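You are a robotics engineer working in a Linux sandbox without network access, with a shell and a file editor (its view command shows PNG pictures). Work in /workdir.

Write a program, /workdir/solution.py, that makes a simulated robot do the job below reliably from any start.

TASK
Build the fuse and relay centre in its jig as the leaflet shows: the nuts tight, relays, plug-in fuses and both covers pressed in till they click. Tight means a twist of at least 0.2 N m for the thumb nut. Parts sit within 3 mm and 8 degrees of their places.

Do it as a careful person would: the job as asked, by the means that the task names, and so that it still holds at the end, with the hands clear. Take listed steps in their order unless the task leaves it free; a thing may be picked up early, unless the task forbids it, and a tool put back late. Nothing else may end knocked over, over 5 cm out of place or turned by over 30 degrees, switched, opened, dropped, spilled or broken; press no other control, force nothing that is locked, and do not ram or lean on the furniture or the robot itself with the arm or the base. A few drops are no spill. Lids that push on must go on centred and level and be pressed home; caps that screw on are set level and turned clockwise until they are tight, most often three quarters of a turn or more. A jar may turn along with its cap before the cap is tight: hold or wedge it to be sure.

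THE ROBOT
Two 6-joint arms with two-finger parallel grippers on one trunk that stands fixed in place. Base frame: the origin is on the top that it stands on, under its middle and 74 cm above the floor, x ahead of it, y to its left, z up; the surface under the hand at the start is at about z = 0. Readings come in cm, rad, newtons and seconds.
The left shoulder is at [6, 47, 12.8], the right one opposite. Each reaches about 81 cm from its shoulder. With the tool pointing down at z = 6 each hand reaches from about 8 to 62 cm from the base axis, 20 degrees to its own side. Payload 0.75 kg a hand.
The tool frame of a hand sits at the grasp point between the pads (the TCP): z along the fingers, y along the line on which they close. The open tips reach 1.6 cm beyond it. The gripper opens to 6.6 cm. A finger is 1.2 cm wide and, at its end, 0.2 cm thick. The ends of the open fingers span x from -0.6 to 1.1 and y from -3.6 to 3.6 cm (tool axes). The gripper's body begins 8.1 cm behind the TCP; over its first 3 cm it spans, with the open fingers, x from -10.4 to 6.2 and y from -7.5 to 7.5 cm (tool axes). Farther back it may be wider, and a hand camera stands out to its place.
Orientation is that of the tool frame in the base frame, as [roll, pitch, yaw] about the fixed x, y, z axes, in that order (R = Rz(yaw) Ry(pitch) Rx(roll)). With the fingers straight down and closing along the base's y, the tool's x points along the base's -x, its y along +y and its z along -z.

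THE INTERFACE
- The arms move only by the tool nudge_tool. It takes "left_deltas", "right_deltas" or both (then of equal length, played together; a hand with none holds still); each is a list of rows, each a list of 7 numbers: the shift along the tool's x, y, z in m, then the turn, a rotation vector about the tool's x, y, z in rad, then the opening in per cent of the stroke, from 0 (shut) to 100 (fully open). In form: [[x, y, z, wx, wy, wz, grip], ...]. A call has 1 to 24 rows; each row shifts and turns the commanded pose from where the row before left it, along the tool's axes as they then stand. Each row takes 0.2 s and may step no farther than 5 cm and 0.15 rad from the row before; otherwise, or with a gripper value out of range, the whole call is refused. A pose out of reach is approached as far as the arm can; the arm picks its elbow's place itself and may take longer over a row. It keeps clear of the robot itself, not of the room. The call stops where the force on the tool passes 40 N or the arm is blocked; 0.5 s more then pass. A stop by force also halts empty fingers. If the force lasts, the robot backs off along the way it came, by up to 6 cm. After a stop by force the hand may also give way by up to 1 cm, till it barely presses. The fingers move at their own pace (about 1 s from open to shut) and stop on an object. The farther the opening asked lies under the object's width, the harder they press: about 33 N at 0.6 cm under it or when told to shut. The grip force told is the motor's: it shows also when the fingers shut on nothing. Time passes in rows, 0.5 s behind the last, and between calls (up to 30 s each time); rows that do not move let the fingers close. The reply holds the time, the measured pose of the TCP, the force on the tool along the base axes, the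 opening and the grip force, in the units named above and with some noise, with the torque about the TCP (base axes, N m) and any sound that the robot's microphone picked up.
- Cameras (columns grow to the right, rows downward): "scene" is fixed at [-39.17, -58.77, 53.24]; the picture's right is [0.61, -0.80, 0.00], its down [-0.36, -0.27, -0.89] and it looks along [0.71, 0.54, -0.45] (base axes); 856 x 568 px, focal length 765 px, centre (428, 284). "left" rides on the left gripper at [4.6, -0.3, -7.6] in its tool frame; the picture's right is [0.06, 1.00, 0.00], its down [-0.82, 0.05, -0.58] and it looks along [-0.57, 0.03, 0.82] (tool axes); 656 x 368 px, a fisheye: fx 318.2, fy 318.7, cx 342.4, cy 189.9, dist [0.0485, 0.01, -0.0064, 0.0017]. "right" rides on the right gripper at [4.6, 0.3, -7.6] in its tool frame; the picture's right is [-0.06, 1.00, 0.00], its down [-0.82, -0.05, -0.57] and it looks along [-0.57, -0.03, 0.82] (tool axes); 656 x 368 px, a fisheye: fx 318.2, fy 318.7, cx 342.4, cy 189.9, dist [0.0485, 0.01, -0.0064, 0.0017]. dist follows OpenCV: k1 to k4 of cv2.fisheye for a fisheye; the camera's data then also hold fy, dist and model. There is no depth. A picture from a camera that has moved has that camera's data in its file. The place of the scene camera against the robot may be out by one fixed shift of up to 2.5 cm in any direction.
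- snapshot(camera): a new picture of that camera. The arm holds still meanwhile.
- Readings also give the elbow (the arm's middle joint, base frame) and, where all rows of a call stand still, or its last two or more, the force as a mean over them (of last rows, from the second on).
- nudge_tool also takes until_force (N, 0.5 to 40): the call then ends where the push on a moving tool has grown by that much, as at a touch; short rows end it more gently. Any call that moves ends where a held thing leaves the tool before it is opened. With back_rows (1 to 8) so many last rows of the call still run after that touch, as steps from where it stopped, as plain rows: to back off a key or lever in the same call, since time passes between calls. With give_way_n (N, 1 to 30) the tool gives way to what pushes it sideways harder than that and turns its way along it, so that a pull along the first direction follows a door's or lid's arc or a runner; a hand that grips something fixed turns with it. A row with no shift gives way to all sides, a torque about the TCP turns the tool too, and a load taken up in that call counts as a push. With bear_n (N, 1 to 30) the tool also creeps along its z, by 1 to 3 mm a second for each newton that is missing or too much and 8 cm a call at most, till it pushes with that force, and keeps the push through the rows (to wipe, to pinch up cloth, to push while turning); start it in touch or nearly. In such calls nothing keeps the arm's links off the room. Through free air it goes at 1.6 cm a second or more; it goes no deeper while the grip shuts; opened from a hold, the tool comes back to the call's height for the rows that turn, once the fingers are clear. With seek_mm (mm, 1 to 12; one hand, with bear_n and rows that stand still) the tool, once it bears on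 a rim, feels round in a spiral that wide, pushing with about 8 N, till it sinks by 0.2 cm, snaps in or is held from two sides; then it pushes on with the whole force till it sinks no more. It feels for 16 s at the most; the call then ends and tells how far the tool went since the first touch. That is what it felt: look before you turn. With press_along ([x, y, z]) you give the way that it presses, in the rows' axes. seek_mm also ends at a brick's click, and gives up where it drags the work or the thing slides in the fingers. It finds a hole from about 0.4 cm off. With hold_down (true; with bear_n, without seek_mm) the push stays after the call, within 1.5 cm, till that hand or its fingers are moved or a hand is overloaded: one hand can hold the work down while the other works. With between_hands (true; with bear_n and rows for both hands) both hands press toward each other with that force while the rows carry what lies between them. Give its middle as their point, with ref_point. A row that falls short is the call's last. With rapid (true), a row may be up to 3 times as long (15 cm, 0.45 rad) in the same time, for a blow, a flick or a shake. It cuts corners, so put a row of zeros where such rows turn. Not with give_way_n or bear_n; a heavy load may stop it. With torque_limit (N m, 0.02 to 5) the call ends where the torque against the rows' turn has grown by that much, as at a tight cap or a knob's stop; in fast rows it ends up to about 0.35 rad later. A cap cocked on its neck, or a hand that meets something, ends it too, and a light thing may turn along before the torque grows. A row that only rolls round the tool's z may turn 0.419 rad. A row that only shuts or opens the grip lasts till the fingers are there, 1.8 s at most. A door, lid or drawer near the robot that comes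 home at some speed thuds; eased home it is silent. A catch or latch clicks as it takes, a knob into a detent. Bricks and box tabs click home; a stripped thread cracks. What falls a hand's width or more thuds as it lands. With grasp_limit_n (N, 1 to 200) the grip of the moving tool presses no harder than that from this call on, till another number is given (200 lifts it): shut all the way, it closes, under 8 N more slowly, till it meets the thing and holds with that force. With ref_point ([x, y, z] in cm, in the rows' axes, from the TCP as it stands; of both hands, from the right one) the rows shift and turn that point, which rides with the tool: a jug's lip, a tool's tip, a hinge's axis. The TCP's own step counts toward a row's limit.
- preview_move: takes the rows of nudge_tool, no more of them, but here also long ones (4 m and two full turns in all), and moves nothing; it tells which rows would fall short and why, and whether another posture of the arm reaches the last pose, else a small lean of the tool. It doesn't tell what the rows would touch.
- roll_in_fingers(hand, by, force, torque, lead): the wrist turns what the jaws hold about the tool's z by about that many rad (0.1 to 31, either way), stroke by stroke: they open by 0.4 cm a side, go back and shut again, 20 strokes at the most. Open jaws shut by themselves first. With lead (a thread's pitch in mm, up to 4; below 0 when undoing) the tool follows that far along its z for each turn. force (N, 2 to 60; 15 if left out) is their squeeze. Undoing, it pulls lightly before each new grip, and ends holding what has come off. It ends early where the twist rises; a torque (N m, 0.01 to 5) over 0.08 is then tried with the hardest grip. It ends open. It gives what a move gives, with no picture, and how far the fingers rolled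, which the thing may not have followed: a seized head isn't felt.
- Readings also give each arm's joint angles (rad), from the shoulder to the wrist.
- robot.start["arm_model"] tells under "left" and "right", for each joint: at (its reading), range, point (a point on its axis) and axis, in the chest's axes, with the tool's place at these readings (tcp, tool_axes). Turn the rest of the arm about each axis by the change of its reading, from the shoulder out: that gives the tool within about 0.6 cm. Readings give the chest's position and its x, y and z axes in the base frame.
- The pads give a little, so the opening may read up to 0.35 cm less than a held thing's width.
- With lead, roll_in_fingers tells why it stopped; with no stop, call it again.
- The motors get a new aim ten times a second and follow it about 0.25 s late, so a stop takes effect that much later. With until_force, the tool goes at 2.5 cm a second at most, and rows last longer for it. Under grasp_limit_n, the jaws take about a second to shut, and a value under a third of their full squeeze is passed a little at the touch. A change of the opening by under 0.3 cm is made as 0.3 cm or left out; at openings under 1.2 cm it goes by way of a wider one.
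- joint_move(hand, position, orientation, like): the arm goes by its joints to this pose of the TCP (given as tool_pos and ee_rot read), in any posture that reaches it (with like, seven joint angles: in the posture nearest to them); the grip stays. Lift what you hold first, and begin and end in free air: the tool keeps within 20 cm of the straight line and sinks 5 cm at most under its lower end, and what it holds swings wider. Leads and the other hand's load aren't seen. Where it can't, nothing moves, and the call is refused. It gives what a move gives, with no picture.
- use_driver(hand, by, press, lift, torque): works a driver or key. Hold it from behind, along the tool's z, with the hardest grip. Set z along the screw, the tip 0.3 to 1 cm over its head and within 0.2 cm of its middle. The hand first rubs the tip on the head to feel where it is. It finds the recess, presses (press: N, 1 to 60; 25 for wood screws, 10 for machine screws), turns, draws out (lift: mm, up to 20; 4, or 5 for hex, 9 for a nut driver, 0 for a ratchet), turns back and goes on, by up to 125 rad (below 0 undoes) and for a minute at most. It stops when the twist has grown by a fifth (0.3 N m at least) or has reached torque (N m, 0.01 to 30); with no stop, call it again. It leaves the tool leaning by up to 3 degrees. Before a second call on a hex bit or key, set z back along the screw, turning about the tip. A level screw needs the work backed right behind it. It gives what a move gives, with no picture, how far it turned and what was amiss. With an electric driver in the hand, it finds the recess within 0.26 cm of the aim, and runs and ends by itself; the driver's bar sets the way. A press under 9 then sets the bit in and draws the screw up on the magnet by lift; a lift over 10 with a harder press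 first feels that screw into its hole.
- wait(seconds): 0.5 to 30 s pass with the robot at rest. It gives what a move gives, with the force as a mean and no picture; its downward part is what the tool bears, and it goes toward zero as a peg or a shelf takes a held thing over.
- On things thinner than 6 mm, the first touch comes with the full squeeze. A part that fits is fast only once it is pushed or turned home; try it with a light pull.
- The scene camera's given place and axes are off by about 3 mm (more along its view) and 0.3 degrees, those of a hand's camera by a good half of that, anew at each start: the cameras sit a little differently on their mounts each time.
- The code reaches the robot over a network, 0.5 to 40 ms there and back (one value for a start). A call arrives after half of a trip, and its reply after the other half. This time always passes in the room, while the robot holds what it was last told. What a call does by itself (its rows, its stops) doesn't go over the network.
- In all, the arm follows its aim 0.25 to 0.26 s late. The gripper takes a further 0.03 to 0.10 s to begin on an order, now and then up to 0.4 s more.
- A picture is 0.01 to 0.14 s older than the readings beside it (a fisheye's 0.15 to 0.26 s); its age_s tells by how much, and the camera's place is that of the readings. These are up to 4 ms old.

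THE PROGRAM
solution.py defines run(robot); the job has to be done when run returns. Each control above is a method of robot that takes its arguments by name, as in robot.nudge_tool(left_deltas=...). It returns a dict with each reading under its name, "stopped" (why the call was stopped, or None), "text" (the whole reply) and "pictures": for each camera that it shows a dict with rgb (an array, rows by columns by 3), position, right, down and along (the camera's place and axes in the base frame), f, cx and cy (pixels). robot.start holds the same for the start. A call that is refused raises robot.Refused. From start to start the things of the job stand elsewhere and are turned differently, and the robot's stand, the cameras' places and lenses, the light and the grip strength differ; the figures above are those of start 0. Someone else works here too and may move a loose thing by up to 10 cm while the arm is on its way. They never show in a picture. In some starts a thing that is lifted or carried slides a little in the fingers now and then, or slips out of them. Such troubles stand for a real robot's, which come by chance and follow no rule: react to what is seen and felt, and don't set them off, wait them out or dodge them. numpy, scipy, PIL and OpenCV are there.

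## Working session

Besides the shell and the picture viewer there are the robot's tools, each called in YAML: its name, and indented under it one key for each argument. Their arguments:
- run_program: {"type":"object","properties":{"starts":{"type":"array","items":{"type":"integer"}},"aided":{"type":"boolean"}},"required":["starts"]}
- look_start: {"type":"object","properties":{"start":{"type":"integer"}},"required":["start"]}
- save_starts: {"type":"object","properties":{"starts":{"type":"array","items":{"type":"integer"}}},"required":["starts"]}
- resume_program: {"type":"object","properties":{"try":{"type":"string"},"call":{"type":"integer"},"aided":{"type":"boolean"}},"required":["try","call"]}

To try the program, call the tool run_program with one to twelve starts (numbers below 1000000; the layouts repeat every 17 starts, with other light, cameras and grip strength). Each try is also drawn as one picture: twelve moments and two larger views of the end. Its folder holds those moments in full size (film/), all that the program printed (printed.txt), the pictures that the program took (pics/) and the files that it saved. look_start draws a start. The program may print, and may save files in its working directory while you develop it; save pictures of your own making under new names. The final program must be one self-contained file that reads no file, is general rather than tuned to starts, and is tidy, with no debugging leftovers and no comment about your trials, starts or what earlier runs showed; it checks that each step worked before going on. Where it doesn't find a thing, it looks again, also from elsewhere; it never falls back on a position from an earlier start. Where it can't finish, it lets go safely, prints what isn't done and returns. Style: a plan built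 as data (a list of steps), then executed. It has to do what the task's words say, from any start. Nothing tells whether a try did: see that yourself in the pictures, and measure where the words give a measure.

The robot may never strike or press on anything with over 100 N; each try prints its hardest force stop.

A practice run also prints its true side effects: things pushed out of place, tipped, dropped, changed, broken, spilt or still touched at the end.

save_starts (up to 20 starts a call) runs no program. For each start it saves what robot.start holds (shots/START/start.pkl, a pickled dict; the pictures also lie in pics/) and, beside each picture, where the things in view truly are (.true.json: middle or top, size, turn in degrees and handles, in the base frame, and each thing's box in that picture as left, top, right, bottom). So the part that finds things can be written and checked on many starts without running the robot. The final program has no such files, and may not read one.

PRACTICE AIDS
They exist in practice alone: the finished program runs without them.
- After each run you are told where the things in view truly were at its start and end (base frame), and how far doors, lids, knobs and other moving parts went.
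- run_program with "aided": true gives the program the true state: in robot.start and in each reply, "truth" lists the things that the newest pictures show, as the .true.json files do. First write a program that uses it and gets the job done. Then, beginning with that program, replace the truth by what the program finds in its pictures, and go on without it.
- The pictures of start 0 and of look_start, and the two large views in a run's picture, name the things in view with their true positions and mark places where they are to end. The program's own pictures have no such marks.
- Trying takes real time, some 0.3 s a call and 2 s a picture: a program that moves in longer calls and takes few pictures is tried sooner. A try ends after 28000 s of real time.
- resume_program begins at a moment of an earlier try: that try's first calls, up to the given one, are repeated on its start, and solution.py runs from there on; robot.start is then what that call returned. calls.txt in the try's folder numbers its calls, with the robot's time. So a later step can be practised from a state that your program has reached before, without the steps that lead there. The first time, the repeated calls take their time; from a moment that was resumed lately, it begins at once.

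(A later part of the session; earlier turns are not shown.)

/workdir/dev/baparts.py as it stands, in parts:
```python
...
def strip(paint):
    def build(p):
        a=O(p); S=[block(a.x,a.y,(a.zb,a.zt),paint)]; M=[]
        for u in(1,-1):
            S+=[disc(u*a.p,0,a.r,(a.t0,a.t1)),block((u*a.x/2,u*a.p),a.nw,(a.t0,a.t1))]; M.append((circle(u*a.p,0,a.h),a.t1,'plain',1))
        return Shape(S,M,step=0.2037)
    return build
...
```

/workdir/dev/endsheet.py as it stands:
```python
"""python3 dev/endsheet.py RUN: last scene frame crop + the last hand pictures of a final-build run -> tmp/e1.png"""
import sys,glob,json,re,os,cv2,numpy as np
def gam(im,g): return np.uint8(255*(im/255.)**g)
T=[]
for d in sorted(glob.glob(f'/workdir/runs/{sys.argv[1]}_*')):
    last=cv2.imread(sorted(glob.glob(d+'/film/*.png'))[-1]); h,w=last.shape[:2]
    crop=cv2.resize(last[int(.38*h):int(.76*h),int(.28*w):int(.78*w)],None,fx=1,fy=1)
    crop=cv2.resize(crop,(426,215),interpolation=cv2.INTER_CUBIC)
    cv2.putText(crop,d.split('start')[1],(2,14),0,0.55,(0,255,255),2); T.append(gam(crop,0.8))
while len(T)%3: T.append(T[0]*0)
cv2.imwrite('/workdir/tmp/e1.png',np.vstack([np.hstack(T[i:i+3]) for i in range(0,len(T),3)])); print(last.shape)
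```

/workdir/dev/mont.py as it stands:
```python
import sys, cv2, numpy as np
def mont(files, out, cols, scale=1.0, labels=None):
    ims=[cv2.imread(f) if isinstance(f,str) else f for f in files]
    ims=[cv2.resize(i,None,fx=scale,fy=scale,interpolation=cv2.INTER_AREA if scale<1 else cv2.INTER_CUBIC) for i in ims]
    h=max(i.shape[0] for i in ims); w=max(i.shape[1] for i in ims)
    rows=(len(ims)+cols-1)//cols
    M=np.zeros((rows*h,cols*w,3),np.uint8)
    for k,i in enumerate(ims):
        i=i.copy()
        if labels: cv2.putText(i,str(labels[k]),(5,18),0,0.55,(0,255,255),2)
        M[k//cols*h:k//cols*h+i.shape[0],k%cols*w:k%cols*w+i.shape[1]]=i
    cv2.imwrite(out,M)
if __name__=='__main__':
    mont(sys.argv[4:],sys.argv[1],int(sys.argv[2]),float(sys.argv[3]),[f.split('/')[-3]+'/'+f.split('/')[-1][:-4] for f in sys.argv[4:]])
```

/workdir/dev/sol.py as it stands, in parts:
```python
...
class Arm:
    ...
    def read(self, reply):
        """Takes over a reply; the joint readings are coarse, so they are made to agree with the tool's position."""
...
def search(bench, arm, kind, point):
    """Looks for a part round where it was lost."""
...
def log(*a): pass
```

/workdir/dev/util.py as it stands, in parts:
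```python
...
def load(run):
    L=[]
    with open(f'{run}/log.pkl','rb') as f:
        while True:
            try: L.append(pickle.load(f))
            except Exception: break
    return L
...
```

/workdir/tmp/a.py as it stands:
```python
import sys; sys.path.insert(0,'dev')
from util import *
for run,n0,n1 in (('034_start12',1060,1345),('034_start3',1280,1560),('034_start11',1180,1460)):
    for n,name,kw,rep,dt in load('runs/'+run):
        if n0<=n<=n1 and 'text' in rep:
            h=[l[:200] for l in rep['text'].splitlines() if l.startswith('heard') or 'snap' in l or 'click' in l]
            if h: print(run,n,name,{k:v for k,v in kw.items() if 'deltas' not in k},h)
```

View /workdir/tmp/e1.png

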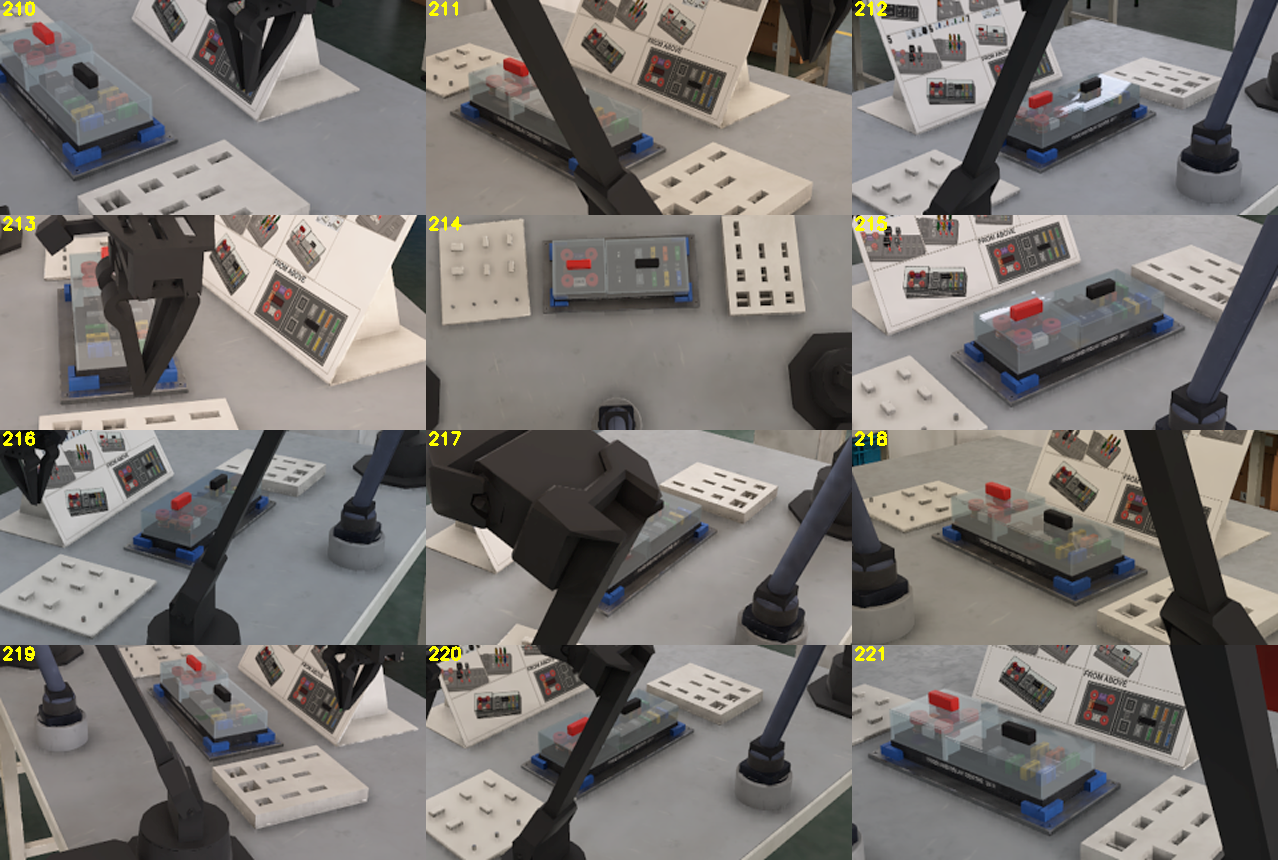

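View /workdir/tmp/e2.png

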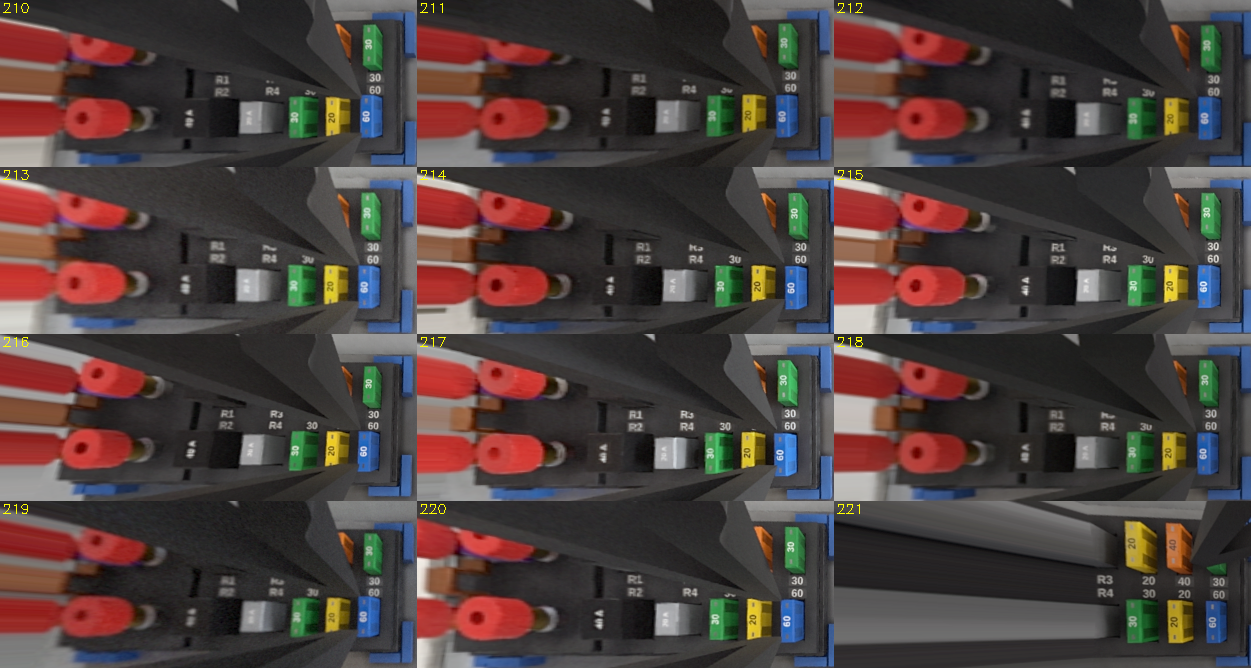

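```bash
cd /workdir; export OMP_NUM_THREADS=1 OPENBLAS_NUM_THREADS=1; python3 - <<'E'
import glob,re,sys; sys.path.insert(0,'dev')
from util import load
for d in sorted(glob.glob('/workdir/runs/052_*')):
    T=open(d+'/log.txt').read().splitlines()
    ck=[(int(l.split()[0]),l.split('CKPT')[1].split('t=')[0].strip()) for l in T if 'CKPT' in l]
    L=load(d); snaps=[(n,sum(x.count('snap')+x.count('click') for x in rep.get('text','').splitlines() if x.startswith('heard'))) for n,name,kw,rep,dt in L if not name.startswith('note')]
    row=[]; odd=[]
    for (a,name),(b,_) in zip(ck,ck[1:]):
        row.append(sum(c for n,c in snaps if a<n<=b))
        seg=[l for l in T if l.strip() and l.split()[0].isdigit() and a<int(l.split()[0])<=b]
        if ('relay' in name or 'cover' in name or 'A fuse' in name) and not any(' pressed ' in l for l in seg):
            odd.append(name+' '+re.search(r'\[.*?\]',[l for l in seg if 'measure' in l][-1]).group(0))
    print(d[-3:],''.join(map(str,row)),odd)
E
```

```text
210 0000000111111111111 ['40 A fuse, far row [-0.01 -0.02  0.09]', '20 A fuse, near row [-0.03 -0.04  0.07]']
211 0000000111111111111 []
212 0000000111111111111 []
213 0000000111111111111 ['20 A fuse, far row [ 0.02 -0.08  0.21]']
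214 0000000111111111111 ['30 A fuse, far row [-0.05 -0.02  0.02]']
215 0000000111111111111 []
216 0000000111111111111 ['socket cover [-0.04  0.05 -0.07]']
217 0000000111111111111 ['20 A fuse, far row [-0.01 -0.02  0.04]']
218 0000000111111111111 []
219 0000000111111111111 []
220 0000000111111111111 []
221 0000000111111111111 ['60 A fuse, near row [0.01 0.   0.14]']
```

```bash
cd /workdir; export OMP_NUM_THREADS=1 OPENBLAS_NUM_THREADS=1; python3 dev/build.py final; cp solution.py old/final_053.py; rm -rf old/src_053; cp -r src old/src_053; grep -n -E "DEV|open\(|pickle|truth|log\(" solution.py | head; awk 'length>120' solution.py | wc -l
```

```text
2476 lines
unused: []
1078:    level = np.log(grey + 8).astype(np.float32)
1161:        amount = cv2.GaussianBlur(np.log(sample(view.image, pixels) + 8) @ np.float32(PROBES[paint]), (0, 0), 0.8)
1226:    red, green, blue = np.moveaxis(np.log(sample(view.image, pixels) + 8), -1, 0)
1227:    return red - green, green - blue, (red + green + blue) / 3 - math.log(table_brightness(view) + 8)
0
```

run_program:
  starts: [222,223,224,225,226,227,228,229,230,231,232,233]

```text
start 222: the program ran to its end; ended at 2046 s after 1570 calls; force stops 2, the hardest at 40 N; side effects: none; picture: runs/053_start222/film.png
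truly, at the start (base frame, cm): copper busbar middle [21.3, 14.4, 1.3], turned -25.0 degrees; strip fuse middle [20.1, 32.0, 1.5], turned 87.0 degrees; strip fuse middle [31.4, 40.5, 0.7], turned -51.0 degrees; power relay middle [30.5, -25.2, 1.8], turned -77.0 degrees; power relay middle [42.7, -16.9, 1.3], turned -19.0 degrees; micro relay middle [11.8, -12.4, 0.8], turned 44.0 degrees; micro relay middle [39.5, -6.5, 1.1], turned 0.0 degrees; plug-in fuse middle [8.2, -28.0, 0.5], turned 48.0 degrees; plug-in fuse middle [38.0, -24.7, 1.0], turned -90.0 degrees; plug-in fuse middle [16.2, -28.1, 0.5], turned 51.0 degrees; plug-in fuse middle [42.3, -49.8, 0.5], turned 106.0 degrees; plug-in fuse middle [32.6, -50.6, 0.5], turned 15.0 degrees; plug-in fuse middle [11.6, -18.4, 0.5], turned 174.0 degrees; thumb nut middle [19.3, 0.0, 1.1], turned 174.0 degrees; thumb nut middle [36.8, 13.3, 1.2], turned 142.0 degrees; thumb nut middle [42.4, 9.0, 1.1], turned 37.0 degrees
truly, at the end (base frame, cm): copper busbar middle [30.5, 4.2, 4.7], turned -90.0 degrees; strip fuse middle [33.1, 1.6, 4.6], turned 90.0 degrees; strip fuse middle [28.0, 1.7, 4.6], turned -90.0 degrees; power relay middle [33.2, -6.7, 3.7], turned -90.0 degrees; power relay middle [27.9, -6.7, 3.7], turned -90.0 degrees; micro relay middle [33.1, -10.9, 3.7], turned -90.0 degrees; micro relay middle [28.0, -10.9, 3.7], turned -90.0 degrees; plug-in fuse middle [33.1, -14.0, 3.4], turned -90.0 degrees; plug-in fuse middle [27.9, -16.6, 3.5], turned -90.0 degrees; plug-in fuse middle [27.9, -14.0, 3.4], turned -90.0 degrees; plug-in fuse middle [33.2, -19.2, 3.4], turned -90.0 degrees; plug-in fuse middle [33.1, -16.6, 3.4], turned -90.0 degrees; plug-in fuse middle [27.9, -19.2, 3.4], turned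 -90.0 degrees; thumb nut middle [28.0, 4.2, 5.5], turned -65.0 degrees; thumb nut middle [33.2, 4.2, 5.5], turned -164.0 degrees; thumb nut middle [33.2, -0.9, 5.5], turned -26.0 degrees

start 223: the program ran to its end; ended at 1982 s after 1548 calls; force stops 3, the hardest at 40 N; side effects: none; picture: runs/053_start223/film.png
truly, at the start (base frame, cm): copper busbar middle [26.4, 41.2, 1.5], turned -67.0 degrees; strip fuse middle [17.9, 2.1, 0.7], turned 127.0 degrees; strip fuse middle [25.8, 28.7, 1.5], turned 87.0 degrees; power relay middle [39.6, -14.0, 1.8], turned 0.0 degrees; power relay middle [7.7, -20.9, 1.3], turned -67.0 degrees; micro relay middle [24.0, -40.4, 0.8], turned -49.0 degrees; micro relay middle [15.7, -8.5, 0.8], turned 44.0 degrees; plug-in fuse middle [8.6, -30.3, 0.5], turned 154.0 degrees; plug-in fuse middle [19.9, -35.2, 1.7], turned 180.0 degrees; plug-in fuse middle [40.8, -0.7, 0.5], turned 83.0 degrees; plug-in fuse middle [15.1, -14.3, 0.5], turned -134.0 degrees; plug-in fuse middle [37.2, -42.3, 0.5], turned -95.0 degrees; plug-in fuse middle [31.3, -42.9, 0.5], turned -35.0 degrees; thumb nut middle [3.1, 14.7, 1.1], turned -41.0 degrees; thumb nut middle [42.0, 16.6, 1.1], turned 16.0 degrees; thumb nut middle [31.1, 23.4, 1.2], turned -174.0 degrees
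truly, at the end (base frame, cm): copper busbar middle [30.5, 14.2, 4.7], turned -90.0 degrees; strip fuse middle [33.0, 11.6, 4.6], turned 90.0 degrees; strip fuse middle [27.9, 11.6, 4.6], turned 90.0 degrees; power relay middle [27.9, 3.2, 3.7], turned -90.0 degrees; power relay middle [33.1, 3.2, 3.7], turned -90.0 degrees; micro relay middle [33.1, -1.0, 3.7], turned -90.0 degrees; micro relay middle [27.9, -1.0, 3.6], turned -90.0 degrees; plug-in fuse middle [33.1, -4.1, 3.4], turned -90.0 degrees; plug-in fuse middle [27.8, -6.7, 3.4], turned -90.0 degrees; plug-in fuse middle [33.1, -9.3, 3.5], turned -90.0 degrees; plug-in fuse middle [27.9, -4.1, 3.4], turned -90.0 degrees; plug-in fuse middle [33.1, -6.7, 3.5], turned -90.0 degrees; plug-in fuse middle [27.8, -9.3, 3.5], turned -90.0 degrees; thumb nut middle [27.9, 14.2, 5.5], turned -135.0 degrees; thumb nut middle [27.9, 9.1, 5.5], turned -117.0 degrees; thumb nut middle [33.1, 9.1, 5.5], turned -24.0 degrees

start 224: the program ran to its end; ended at 2009 s after 1551 calls; force stops 1, the hardest at 40 N; side effects: none; picture: runs/053_start224/film.png
truly, at the start (base frame, cm): copper busbar middle [26.1, 40.2, 1.5], turned 147.0 degrees; strip fuse middle [18.4, 30.0, 0.7], turned -97.0 degrees; strip fuse middle [44.3, 35.3, 0.8], turned 12.0 degrees; power relay middle [7.9, -7.8, 1.3], turned -58.0 degrees; power relay middle [14.8, -0.5, 1.3], turned -152.0 degrees; micro relay middle [35.5, -41.7, 0.8], turned -167.0 degrees; micro relay middle [1.6, -22.9, 0.8], turned 91.0 degrees; plug-in fuse middle [13.1, -15.9, 0.5], turned 38.0 degrees; plug-in fuse middle [19.0, -16.1, 0.5], turned -129.0 degrees; plug-in fuse middle [42.6, -15.1, 0.5], turned 137.0 degrees;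 plug-in fuse middle [12.2, -23.8, 0.5], turned -144.0 degrees; plug-in fuse middle [44.2, -5.9, 0.5], turned 37.0 degrees; plug-in fuse middle [10.7, -31.7, 0.5], turned -125.0 degrees; thumb nut middle [21.5, 20.6, 1.2], turned -155.0 degrees; thumb nut middle [16.9, 10.3, 1.1], turned 46.0 degrees; thumb nut middle [43.0, 14.7, 1.1], turned -47.0 degrees
truly, at the end (base frame, cm): copper busbar middle [30.5, 14.2, 4.7], turned 91.0 degrees; strip fuse middle [33.0, 11.7, 4.6], turned -90.0 degrees; strip fuse middle [27.8, 11.7, 4.6], turned -91.0 degrees; power relay middle [33.1, 3.2, 3.7], turned -90.0 degrees; power relay middle [27.8, 3.3, 3.7], turned -90.0 degrees; micro relay middle [27.9, -0.9, 3.7], turned -90.0 degrees; micro relay middle [33.0, -1.0, 3.7], turned -90.0 degrees; plug-in fuse middle [33.0, -4.1, 3.4], turned -90.0 degrees; plug-in fuse middle [27.8, -6.6, 3.4], turned -90.0 degrees; plug-in fuse middle [33.0, -9.3, 3.4], turned -90.0 degrees; plug-in fuse middle [27.8, -4.0, 3.4], turned -90.0 degrees; plug-in fuse middle [33.0, -6.7, 3.4], turned -90.0 degrees; plug-in fuse middle [27.8, -9.2, 3.4], turned -90.0 degrees; thumb nut middle [33.1, 14.2, 5.5], turned 25.0 degrees; thumb nut middle [27.9, 14.2, 5.5], turned -126.0 degrees; thumb nut middle [27.9, 9.1, 5.5], turned 128.0 degrees

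start 225: the program ran to its end; ended at 2041 s after 1601 calls; force stops 2, the hardest at 43 N; side effects: none; picture: runs/053_start225/film.png
truly, at the start (base frame, cm): copper busbar middle [20.2, 40.6, 0.7], turned -109.0 degrees; strip fuse middle [45.9, 33.9, 0.7], turned -149.0 degrees; strip fuse middle [13.7, 31.0, 0.7], turned 172.0 degrees; power relay middle [40.8, -16.8, 1.3], turned -68.0 degrees; power relay middle [20.1, -17.8, 1.3], turned 66.0 degrees; micro relay middle [19.4, -22.2, 0.8], turned 168.0 degrees; micro relay middle [14.5, 0.5, 0.8], turned 50.0 degrees; plug-in fuse middle [26.9, -54.7, 0.5], turned -27.0 degrees; plug-in fuse middle [8.6, -16.1, 0.5], turned -175.0 degrees; plug-in fuse middle [20.6, -9.8, 0.5], turned -125.0 degrees; plug-in fuse middle [15.9, -27.3, 0.5], turned -106.0 degrees; plug-in fuse middle [14.5, -36.4, 0.5], turned -83.0 degrees; plug-in fuse middle [27.7, -27.8, 0.5], turned -151.0 degrees; thumb nut middle [55.5, 18.2, 1.1], turned -11.0 degrees; thumb nut middle [21.8, 29.3, 1.9], turned -166.0 degrees; thumb nut middle [15.9, 8.4, 1.1], turned 163.0 degrees
truly, at the end (base frame, cm): copper busbar middle [30.5, 4.0, 4.7], turned 90.0 degrees; strip fuse middle [33.1, 1.5, 4.6], turned 90.0 degrees; strip fuse middle [27.8, 1.6, 4.6], turned 91.0 degrees; power relay middle [27.9, -6.8, 3.7], turned -90.0 degrees; power relay middle [33.0, -6.8, 3.7], turned -90.0 degrees; micro relay middle [33.0, -11.0, 3.7], turned -90.0 degrees; micro relay middle [27.8, -11.0, 3.7], turned -90.0 degrees; plug-in fuse middle [33.0, -14.1, 3.4], turned -90.0 degrees; plug-in fuse middle [27.9, -16.7, 3.4], turned -90.0 degrees; plug-in fuse middle [33.0, -19.3, 3.4], turned -90.0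 degrees; plug-in fuse middle [27.9, -14.1, 3.4], turned -90.0 degrees; plug-in fuse middle [33.1, -16.7, 3.4], turned -90.0 degrees; plug-in fuse middle [27.8, -19.3, 3.4], turned -90.0 degrees; thumb nut middle [33.1, -1.0, 5.5], turned 69.0 degrees; thumb nut middle [33.1, 4.1, 5.5], turned 86.0 degrees; thumb nut middle [27.9, 4.1, 5.5], turned -6.0 degrees

start 226: the program ran to its end; ended at 2216 s after 1690 calls; force stops 1, the hardest at 40 N; side effects: none; picture: runs/053_start226/film.png
truly, at the start (base frame, cm): copper busbar middle [48.2, 30.6, 0.7], turned 135.0 degrees; strip fuse middle [25.6, 26.5, 1.7], turned -23.0 degrees; strip fuse middle [16.7, 19.6, 0.7], turned -3.0 degrees; power relay middle [14.4, 8.5, 1.3], turned -39.0 degrees; power relay middle [23.5, -39.7, 1.3], turned 144.0 degrees; micro relay middle [16.9, 0.5, 0.8], turned -72.0 degrees; micro relay middle [43.9, 8.0, 0.8], turned 28.0 degrees; plug-in fuse middle [12.3, -7.7, 0.5], turned -65.0 degrees; plug-in fuse middle [15.6, -25.4, 0.5], turned 105.0 degrees; plug-in fuse middle [46.9, -39.8, 0.5], turned -68.0 degrees; plug-in fuse middle [20.6, -15.3, 0.5], turned -45.0 degrees; plug-in fuse middle [43.7, -9.5, 0.5], turned 63.0 degrees; plug-in fuse middle [39.3, -2.3, 1.0], turned 0.0 degrees; thumb nut middle [36.8, 55.2, 1.1], turned 180.0 degrees; thumb nut middle [20.1, 50.7, 1.1], turned 113.0 degrees; thumb nut middle [11.6, 30.1, 1.1], turned -75.0 degrees
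truly, at the end (base frame, cm): copper busbar middle [30.6, 14.2, 4.7], turned -90.0 degrees; strip fuse middle [33.1, 11.6, 4.6], turned -90.0 degrees; strip fuse middle [28.0, 11.6, 4.6], turned -90.0 degrees; power relay middle [28.0, 3.2, 3.7], turned -90.0 degrees; power relay middle [33.1, 3.2, 3.7], turned -90.0 degrees; micro relay middle [33.2, -1.0, 3.7], turned -90.0 degrees; micro relay middle [28.0, -1.0, 3.7], turned -90.0 degrees; plug-in fuse middle [28.0, -6.7, 3.4], turned -90.0 degrees; plug-in fuse middle [33.2, -4.1, 3.4], turned -90.0 degrees; plug-in fuse middle [33.2, -9.3, 3.4], turned -90.0 degrees; plug-in fuse middle [27.9, -4.1, 3.4], turned -90.0 degrees; plug-in fuse middle [33.1, -6.7, 3.4], turned -90.0 degrees; plug-in fuse middle [28.0, -9.3, 3.4], turned -90.0 degrees; thumb nut middle [28.0, 9.1, 5.5], turned -8.0 degrees; thumb nut middle [33.2, 14.2, 5.5], turned -52.0 degrees; thumb nut middle [28.0, 14.2, 5.5], turned -167.0 degrees
Setback at power relay, near row: it does not go in
Setback at stud cover: stopped in row 6 (left hand): the held thing left the tool; the commanded pose is now the measured one

start 227: the program ran to its end; ended at 2006 s after 1555 calls; force stops 0; side effects: none; picture: runs/053_start227/film.png
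truly, at the start (base frame, cm): copper busbar middle [41.4, 12.2, 1.2], turned -170.0 degrees; strip fuse middle [39.3, 21.0, 1.6], turned 153.0 degrees; strip fuse middle [28.8, 34.9, 1.0], turned 172.0 degrees; power relay middle [2.5, -25.8, 1.3], turned -81.0 degrees; power relay middle [43.0, -50.8, 1.3], turned -76.0 degrees; micro relay middle [45.1, -23.4, 0.8], turned -55.0 degrees; micro relay middle [43.4, -5.6, 0.8], turned 96.0 degrees; plug-in fuse middle [17.7, -8.9, 0.5], turned 135.0 degrees; plug-in fuse middle [36.8, -27.4, 0.5], turned -173.0 degrees; plug-in fuse middle [23.1, -25.0, 0.9], turned -90.0 degrees; plug-in fuse middle [29.0, -25.1, 1.0], turned -90.0 degrees; plug-in fuse middle [34.8, -52.8, 0.5], turned 162.0 degrees; plug-in fuse middle [59.7, -50.6, 0.5], turned 130.0 degrees; thumb nut middle [18.3, 1.4, 1.1], turned 48.0 degrees; thumb nut middle [32.2, 26.7, 1.9], turned 86.0 degrees; thumb nut middle [9.6, -0.2, 1.1], turned -66.0 degrees
truly, at the end (base frame, cm): copper busbar middle [30.5, 4.1, 4.7], turned 90.0 degrees; strip fuse middle [33.2, 1.6, 4.6], turned 90.0 degrees; strip fuse middle [28.0, 1.6, 4.6], turned 90.0 degrees; power relay middle [33.1, -6.8, 3.7], turned -90.0 degrees; power relay middle [27.9, -6.8, 3.7], turned -90.0 degrees; micro relay middle [33.1, -11.0, 3.7], turned -90.0 degrees; micro relay middle [27.9, -11.0, 3.7], turned -90.0 degrees; plug-in fuse middle [27.9, -16.7, 3.4], turned -90.0 degrees; plug-in fuse middle [33.1, -14.1, 3.4], turned -90.0 degrees; plug-in fuse middle [27.9, -14.1, 3.5], turned -90.0 degrees; plug-in fuse middle [33.1, -19.3, 3.4], turned -90.0 degrees; plug-in fuse middle [33.1, -16.7, 3.4], turned -90.0 degrees; plug-in fuse middle [28.0, -19.3, 3.4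], turned -90.0 degrees; thumb nut middle [33.1, -1.0, 5.5], turned -83.0 degrees; thumb nut middle [27.9, 4.1, 5.5], turned -21.0 degrees; thumb nut middle [27.9, -1.0, 5.5], turned 89.0 degrees

start 228: the program ran to its end; ended at 2261 s after 1704 calls; force stops 4, the hardest at 46 N; side effects: none; picture: runs/053_start228/film.png
truly, at the start (base frame, cm): copper busbar middle [34.5, 35.4, 1.8], turned 1.0 degrees; strip fuse middle [41.7, 12.6, 0.7], turned -15.0 degrees; strip fuse middle [17.9, 6.3, 0.7], turned 76.0 degrees; power relay middle [21.6, -14.8, 1.8], turned 165.0 degrees; power relay middle [28.3, -53.4, 1.3], turned 44.0 degrees; micro relay middle [3.2, -26.9, 0.8], turned 145.0 degrees; micro relay middle [13.7, -15.4, 0.8], turned 86.0 degrees; plug-in fuse middle [15.1, -30.2, 0.5], turned 74.0 degrees; plug-in fuse middle [19.1, -22.8, 0.5], turned 174.0 degrees; plug-in fuse middle [17.0, -39.4, 0.5], turned -91.0 degrees; plug-in fuse middle [8.5, -14.7, 0.5], turned -42.0 degrees; plug-in fuse middle [47.2, -34.5, 0.5], turned -155.0 degrees; plug-in fuse middle [64.7, -32.4, 0.5], turned 92.0 degrees; thumb nut middle [9.7, 33.4, 1.1], turned 8.0 degrees; thumb nut middle [14.5, 23.8, 1.1], turned 116.0 degrees; thumb nut middle [44.9, 35.0, 1.9], turned -173.0 degrees
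truly, at the end (base frame, cm): copper busbar middle [30.5, 4.1, 4.7], turned -90.0 degrees; strip fuse middle [33.1, 1.6, 4.6], turned -91.0 degrees; strip fuse middle [28.0, 1.5, 4.6], turned 92.0 degrees; power relay middle [28.0, -6.8, 3.7], turned -90.0 degrees; power relay middle [33.2, -6.8, 3.7], turned -90.0 degrees; micro relay middle [33.2, -11.0, 3.7], turned -90.0 degrees; micro relay middle [28.0, -11.0, 3.7], turned -90.0 degrees; plug-in fuse middle [33.2, -14.1, 3.5], turned -90.0 degrees; plug-in fuse middle [28.0, -16.7, 3.4], turned -90.0 degrees; plug-in fuse middle [27.9, -14.1, 3.5], turned -90.0 degrees; plug-in fuse middle [33.1, -19.3, 3.4], turned -90.0 degrees; plug-in fuse middle [33.1, -16.7, 3.4], turned -90.0 degrees; plug-in fuse middle [27.9, -19.3, 3.4], turned -90.0 degrees; thumb nut middle [33.2, 4.1, 5.5], turned -74.0 degrees; thumb nut middle [28.0, 4.1, 5.5], turned 68.0 degrees; thumb nut middle [28.0, -1.0, 5.5], turned 78.0 degrees
Setback at micro relay, far row: no free way
Setback at micro relay, far row: it does not go in
Setback at micro relay, far row: it did not click

start 229: the program ran to its end; ended at 1982 s after 1546 calls; force stops 2, the hardest at 40 N; side effects: none; picture: runs/053_start229/film.png
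truly, at the start (base frame, cm): copper busbar middle [21.3, 16.8, 0.7], turned -104.0 degrees; strip fuse middle [17.7, 8.1, 0.7], turned -68.0 degrees; strip fuse middle [50.2, 23.9, 0.7], turned 3.0 degrees; power relay middle [10.3, -5.0, 1.3], turned -138.0 degrees; power relay middle [16.6, -17.3, 1.3], turned -175.0 degrees; micro relay middle [11.1, -34.8, 0.8], turned 60.0 degrees; micro relay middle [17.2, -1.5, 0.8], turned 114.0 degrees; plug-in fuse middle [31.8, -47.1, 0.5], turned -178.0 degrees; plug-in fuse middle [64.4, -29.3, 0.5], turned 52.0 degrees; plug-in fuse middle [43.1, -17.3, 0.5], turned -66.0 degrees; plug-in fuse middle [25.6, -47.1, 0.5], turned 42.0 degrees; plug-in fuse middle [46.0, -5.1, 0.5], turned 137.0 degrees; thumb nut middle [16.7, 38.8, 1.1], turned 89.0 degrees; thumb nut middle [41.0, 23.2, 1.9], turned -96.0 degrees; thumb nut middle [46.1, 4.4, 1.1], turned 19.0 degrees; short cover middle [63.3, 32.6, 3.2], turned 11.0 degrees
truly, at the end (base frame, cm): copper busbar middle [30.4, 9.1, 4.7], turned -90.0 degrees; strip fuse middle [33.0, 6.5, 4.6], turned -90.0 degrees; strip fuse middle [27.9, 6.5, 4.6], turned 90.0 degrees; power relay middle [27.8, -1.8, 3.7], turned -90.0 degrees; power relay middle [33.0, -1.8, 3.7], turned -90.0 degrees; micro relay middle [33.1, -6.0, 3.7], turned -90.0 degrees; micro relay middle [27.8, -6.0, 3.7], turned -90.0 degrees; plug-in fuse middle [33.1, -9.1, 3.4], turned -90.0 degrees; plug-in fuse middle [27.8, -11.7, 3.4], turned -90.0 degrees; plug-in fuse middle [33.0, -14.3, 3.4], turned -90.0 degrees; plug-in fuse middle [27.8, -9.1, 3.4], turned -90.0 degrees; plug-in fuse middle [33.0, -11.7, 3.4], turned -90.0 degrees; plug-in fuse middle [27.9, -14.3, 3.5], turned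 -90.0 degrees; thumb nut middle [33.0, 9.1, 5.5], turned -48.0 degrees; thumb nut middle [33.0, 4.0, 5.5], turned 156.0 degrees; thumb nut middle [27.8, 9.1, 5.5], turned -116.0 degrees

start 230: the program ran to its end; ended at 1967 s after 1570 calls; force stops 0; side effects: none; picture: runs/053_start230/film.png
truly, at the start (base frame, cm): copper busbar middle [24.9, 23.2, 1.5], turned 13.0 degrees; strip fuse middle [25.4, 47.8, 0.7], turned -130.0 degrees; strip fuse middle [34.2, 26.5, 1.6], turned 147.0 degrees; power relay middle [21.0, -7.2, 1.7], turned 157.0 degrees; power relay middle [43.8, -37.9, 1.3], turned 168.0 degrees; micro relay middle [39.7, -9.4, 1.0], turned -48.0 degrees; micro relay middle [32.2, -17.4, 0.8], turned -174.0 degrees; plug-in fuse middle [23.0, -13.9, 1.3], turned -143.0 degrees; plug-in fuse middle [46.2, -24.6, 0.5], turned -24.0 degrees; plug-in fuse middle [39.1, -18.0, 0.5], turned 89.0 degrees; plug-in fuse middle [13.1, -7.0, 0.5], turned 162.0 degrees; plug-in fuse middle [13.8, -13.6, 0.5], turned -85.0 degrees; plug-in fuse middle [21.5, 0.4, 0.7], turned -145.0 degrees; thumb nut middle [12.2, 30.6, 1.1], turned 104.0 degrees; thumb nut middle [16.6, 25.4, 1.1], turned -40.0 degrees; thumb nut middle [17.9, 8.5, 1.1], turned 147.0 degrees
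truly, at the end (base frame, cm): copper busbar middle [30.5, 14.2, 4.7], turned -90.0 degrees; strip fuse middle [33.1, 11.7, 4.6], turned 90.0 degrees; strip fuse middle [28.0, 11.6, 4.6], turned 90.0 degrees; power relay middle [27.9, 3.3, 3.7], turned -90.0 degrees; power relay middle [33.1, 3.3, 3.7], turned -90.0 degrees; micro relay middle [28.0, -0.9, 3.7], turned -90.0 degrees; micro relay middle [33.1, -0.9, 3.7], turned -90.0 degrees; plug-in fuse middle [33.1, -4.0, 3.4], turned -90.0 degrees; plug-in fuse middle [27.9, -6.6, 3.4], turned -90.0 degrees; plug-in fuse middle [33.1, -9.2, 3.4], turned -90.0 degrees; plug-in fuse middle [27.9, -4.0, 3.4], turned -90.0 degrees; plug-in fuse middle [33.2, -6.6, 3.4], turned -90.0 degrees; plug-in fuse middle [27.9, -9.2, 3.4], turned -90.0 degrees; thumb nut middle [33.1, 14.2, 5.5], turned 52.0 degrees; thumb nut middle [27.9, 14.2, 5.5], turned 116.0 degrees; thumb nut middle [27.9, 9.1, 5.5], turned 113.0 degrees
Setback at micro relay, far row: something is in the way

start 231: the program ran to its end; ended at 2051 s after 1575 calls; force stops 1, the hardest at 43 N; side effects: none; picture: runs/053_start231/film.png
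truly, at the start (base frame, cm): copper busbar middle [15.3, 26.6, 0.7], turned -67.0 degrees; strip fuse middle [13.8, 0.8, 0.7], turned 92.0 degrees; strip fuse middle [18.6, 12.0, 0.7], turned -117.0 degrees; power relay middle [9.1, -21.4, 1.3], turned -176.0 degrees; power relay middle [61.1, -19.2, 1.3], turned 57.0 degrees; micro relay middle [38.4, -48.2, 0.8], turned -7.0 degrees; micro relay middle [45.7, 2.2, 0.8], turned -134.0 degrees; plug-in fuse middle [24.4, -50.1, 0.5], turned -106.0 degrees; plug-in fuse middle [16.2, -16.0, 0.5], turned -134.0 degrees; plug-in fuse middle [9.2, -8.4, 0.5], turned -113.0 degrees; plug-in fuse middle [31.4, -46.4, 0.5], turned -3.0 degrees; plug-in fuse middle [44.8, -10.9, 0.5], turned 23.0 degrees; plug-in fuse middle [18.5, -8.7, 0.5], turned -175.0 degrees; thumb nut middle [26.9, 18.3, 1.9], turned -177.0 degrees; thumb nut middle [9.4, 11.7, 1.1], turned -11.0 degrees; thumb nut middle [18.1, 42.5, 1.1], turned -73.0 degrees
truly, at the end (base frame, cm): copper busbar middle [30.4, 9.1, 4.7], turned -90.0 degrees; strip fuse middle [33.0, 6.6, 4.6], turned 90.0 degrees; strip fuse middle [27.8, 6.5, 4.6], turned -90.0 degrees; power relay middle [33.1, -1.9, 3.7], turned -90.0 degrees; power relay middle [27.9, -1.9, 3.7], turned -90.0 degrees; micro relay middle [33.1, -6.1, 3.7], turned -90.0 degrees; micro relay middle [27.8, -6.1, 3.7], turned -90.0 degrees; plug-in fuse middle [33.0, -9.2, 3.4], turned -90.0 degrees; plug-in fuse middle [27.8, -11.8, 3.4], turned -90.0 degrees; plug-in fuse middle [33.0, -14.4, 3.4], turned -90.0 degrees; plug-in fuse middle [27.8, -9.2, 3.4], turned -90.0 degrees; plug-in fuse middle [33.0, -11.8, 3.5], turned -90.0 degrees; plug-in fuse middle [27.8, -14.4, 3.5],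 turned -90.0 degrees; thumb nut middle [27.8, 9.1, 5.5], turned 54.0 degrees; thumb nut middle [33.0, 4.0, 5.5], turned -109.0 degrees; thumb nut middle [33.0, 9.1, 5.5], turned 114.0 degrees

start 232: the program ran to its end; ended at 2238 s after 1651 calls; force stops 1, the hardest at 40 N; side effects: none; picture: runs/053_start232/film.png
truly, at the start (base frame, cm): copper busbar middle [16.7, 23.5, 0.7], turned -154.0 degrees; strip fuse middle [15.8, 0.7, 0.7], turned 149.0 degrees; strip fuse middle [43.8, 21.8, 0.8], turned 140.0 degrees; power relay middle [21.0, -17.4, 1.5], turned 179.0 degrees; power relay middle [33.3, -25.8, 1.3], turned -113.0 degrees; micro relay middle [37.0, -56.7, 0.8], turned -70.0 degrees; micro relay middle [14.3, -5.8, 0.8], turned -141.0 degrees; plug-in fuse middle [20.3, -7.6, 0.5], turned -23.0 degrees; plug-in fuse middle [43.1, -21.5, 0.5], turned -153.0 degrees; plug-in fuse middle [59.8, -34.4, 0.5], turned 70.0 degrees; plug-in fuse middle [43.5, -28.2, 0.5], turned 62.0 degrees; plug-in fuse middle [22.6, -54.3, 0.5], turned -75.0 degrees; plug-in fuse middle [21.7, -23.4, 0.7], turned -174.0 degrees; thumb nut middle [34.6, 31.6, 1.9], turned -69.0 degrees; thumb nut middle [27.4, 42.2, 1.1], turned 50.0 degrees; thumb nut middle [11.9, 13.7, 1.1], turned 171.0 degrees
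truly, at the end (base frame, cm): copper busbar middle [30.4, 4.1, 4.7], turned 90.0 degrees; strip fuse middle [33.0, 1.6, 4.6], turned 90.0 degrees; strip fuse middle [27.8, 1.5, 4.6], turned -90.0 degrees; power relay middle [27.9, -6.8, 3.7], turned -90.0 degrees; power relay middle [33.1, -6.8, 3.8], turned -90.0 degrees; micro relay middle [33.1, -11.0, 3.7], turned -90.0 degrees; micro relay middle [27.9, -11.0, 3.7], turned -90.0 degrees; plug-in fuse middle [33.1, -14.1, 3.4], turned -90.0 degrees; plug-in fuse middle [27.9, -16.7, 3.4], turned -90.0 degrees; plug-in fuse middle [33.2, -19.3, 3.5], turned -90.0 degrees; plug-in fuse middle [27.9, -14.1, 3.4], turned -90.0 degrees; plug-in fuse middle [33.1, -16.7, 3.4], turned -90.0 degrees; plug-in fuse middle [27.9, -19.3, 3.4], turned -90.0 degrees; thumb nut middle [27.9, 4.1, 5.5], turned 127.0 degrees; thumb nut middle [33.1, 4.1, 5.5], turned -177.0 degrees; thumb nut middle [33.1, -1.0, 5.5], turned 154.0 degrees
Setback at 100 A strip fuse: it is no longer where it was

start 233: the program ran to its end; ended at 2158 s after 1699 calls; force stops 3, the hardest at 40 N; side effects: none; picture: runs/053_start233/film.png
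truly, at the start (base frame, cm): copper busbar middle [18.4, 10.9, 0.7], turned 23.0 degrees; strip fuse middle [19.6, 48.3, 0.7], turned 118.0 degrees; strip fuse middle [30.7, 21.5, 1.1], turned 34.0 degrees; power relay middle [15.9, -4.7, 1.3], turned 18.0 degrees; power relay middle [34.5, -40.2, 1.3], turned -32.0 degrees; micro relay middle [19.3, -13.7, 0.8], turned 168.0 degrees; micro relay middle [44.5, 3.8, 0.8], turned 47.0 degrees; plug-in fuse middle [38.9, -15.7, 0.5], turned 71.0 degrees; plug-in fuse middle [12.6, -19.0, 0.5], turned 67.0 degrees; plug-in fuse middle [32.3, -46.7, 0.5], turned -158.0 degrees; plug-in fuse middle [9.8, 0.1, 0.5], turned 55.0 degrees; plug-in fuse middle [43.6, -3.2, 0.5], turned -7.0 degrees; plug-in fuse middle [29.2, -17.7, 0.5], turned -10.0 degrees; thumb nut middle [24.6, 21.8, 1.3], turned 177.0 degrees; thumb nut middle [12.8, 10.0, 1.1], turned 21.0 degrees; thumb nut middle [42.4, 9.2, 1.1], turned -112.0 degrees
truly, at the end (base frame, cm): copper busbar middle [30.5, 14.2, 4.7], turned -90.0 degrees; strip fuse middle [33.1, 11.6, 4.6], turned -90.0 degrees; strip fuse middle [27.9, 11.7, 4.6], turned -90.0 degrees; power relay middle [27.9, 3.3, 3.7], turned -90.0 degrees; power relay middle [33.1, 3.2, 3.8], turned -90.0 degrees; micro relay middle [33.1, -1.0, 3.7], turned -90.0 degrees; micro relay middle [27.9, -0.9, 3.7], turned -90.0 degrees; plug-in fuse middle [27.9, -6.6, 3.4], turned -90.0 degrees; plug-in fuse middle [33.1, -4.1, 3.4], turned -90.0 degrees; plug-in fuse middle [27.9, -4.0, 3.4], turned -90.0 degrees; plug-in fuse middle [33.1, -9.3, 3.5], turned -90.0 degrees; plug-in fuse middle [33.1, -6.7, 3.5], turned -90.0 degrees; plug-in fuse middle [27.9, -9.2, 3.5], turned -90.0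 degrees; thumb nut middle [28.0, 14.2, 5.5], turned 145.0 degrees; thumb nut middle [33.1, 9.1, 5.5], turned -74.0 degrees; thumb nut middle [27.9, 9.1, 5.5], turned -151.0 degrees
```

```bash
cd /workdir; export OMP_NUM_THREADS=1 OPENBLAS_NUM_THREADS=1; cmp solution.py old/final_053.py && cmp solution.py runs/053_start222/solution.py && echo "solution.py is the build that ran"; grep -l "Stopped at" runs/053_*/printed.txt; python3 dev/verify.py 053 | tr '\n' ';' | cut -c1-700; echo; python3 dev/endsheet.py 053
```

```text
solution.py is the build that ran
222 226 LLLLLLLLrrrrrrrr 0.35;223 229 LLLLLLLLLrrrrrrrr 0.24;224 218 LLLLLLLLrrrrrrrr 0.21;225 229 LLLLLLLLrrrrrrrr 0.22;226 241 LLLLLLLLLLLLLLLLrrrrrrrr 0.34;227 231 LLLLLLLLrrrrrrrr 0.29;228 242 LLLLLLLLrrrrrrrr 0.23;229 219 LLLLLLLLLrrrrrrrr 0.36;230 224 LLLLLLLLrrrrrrrr 0.22;231 227 LLLLLLLLLLrrrrrrrr 0.23;232 261 LLLLLLLLrrrrrrrrrr 0.30;233 244 LLLLLLLLrrrrrrrr 0.21;

(400, 640, 3)
```

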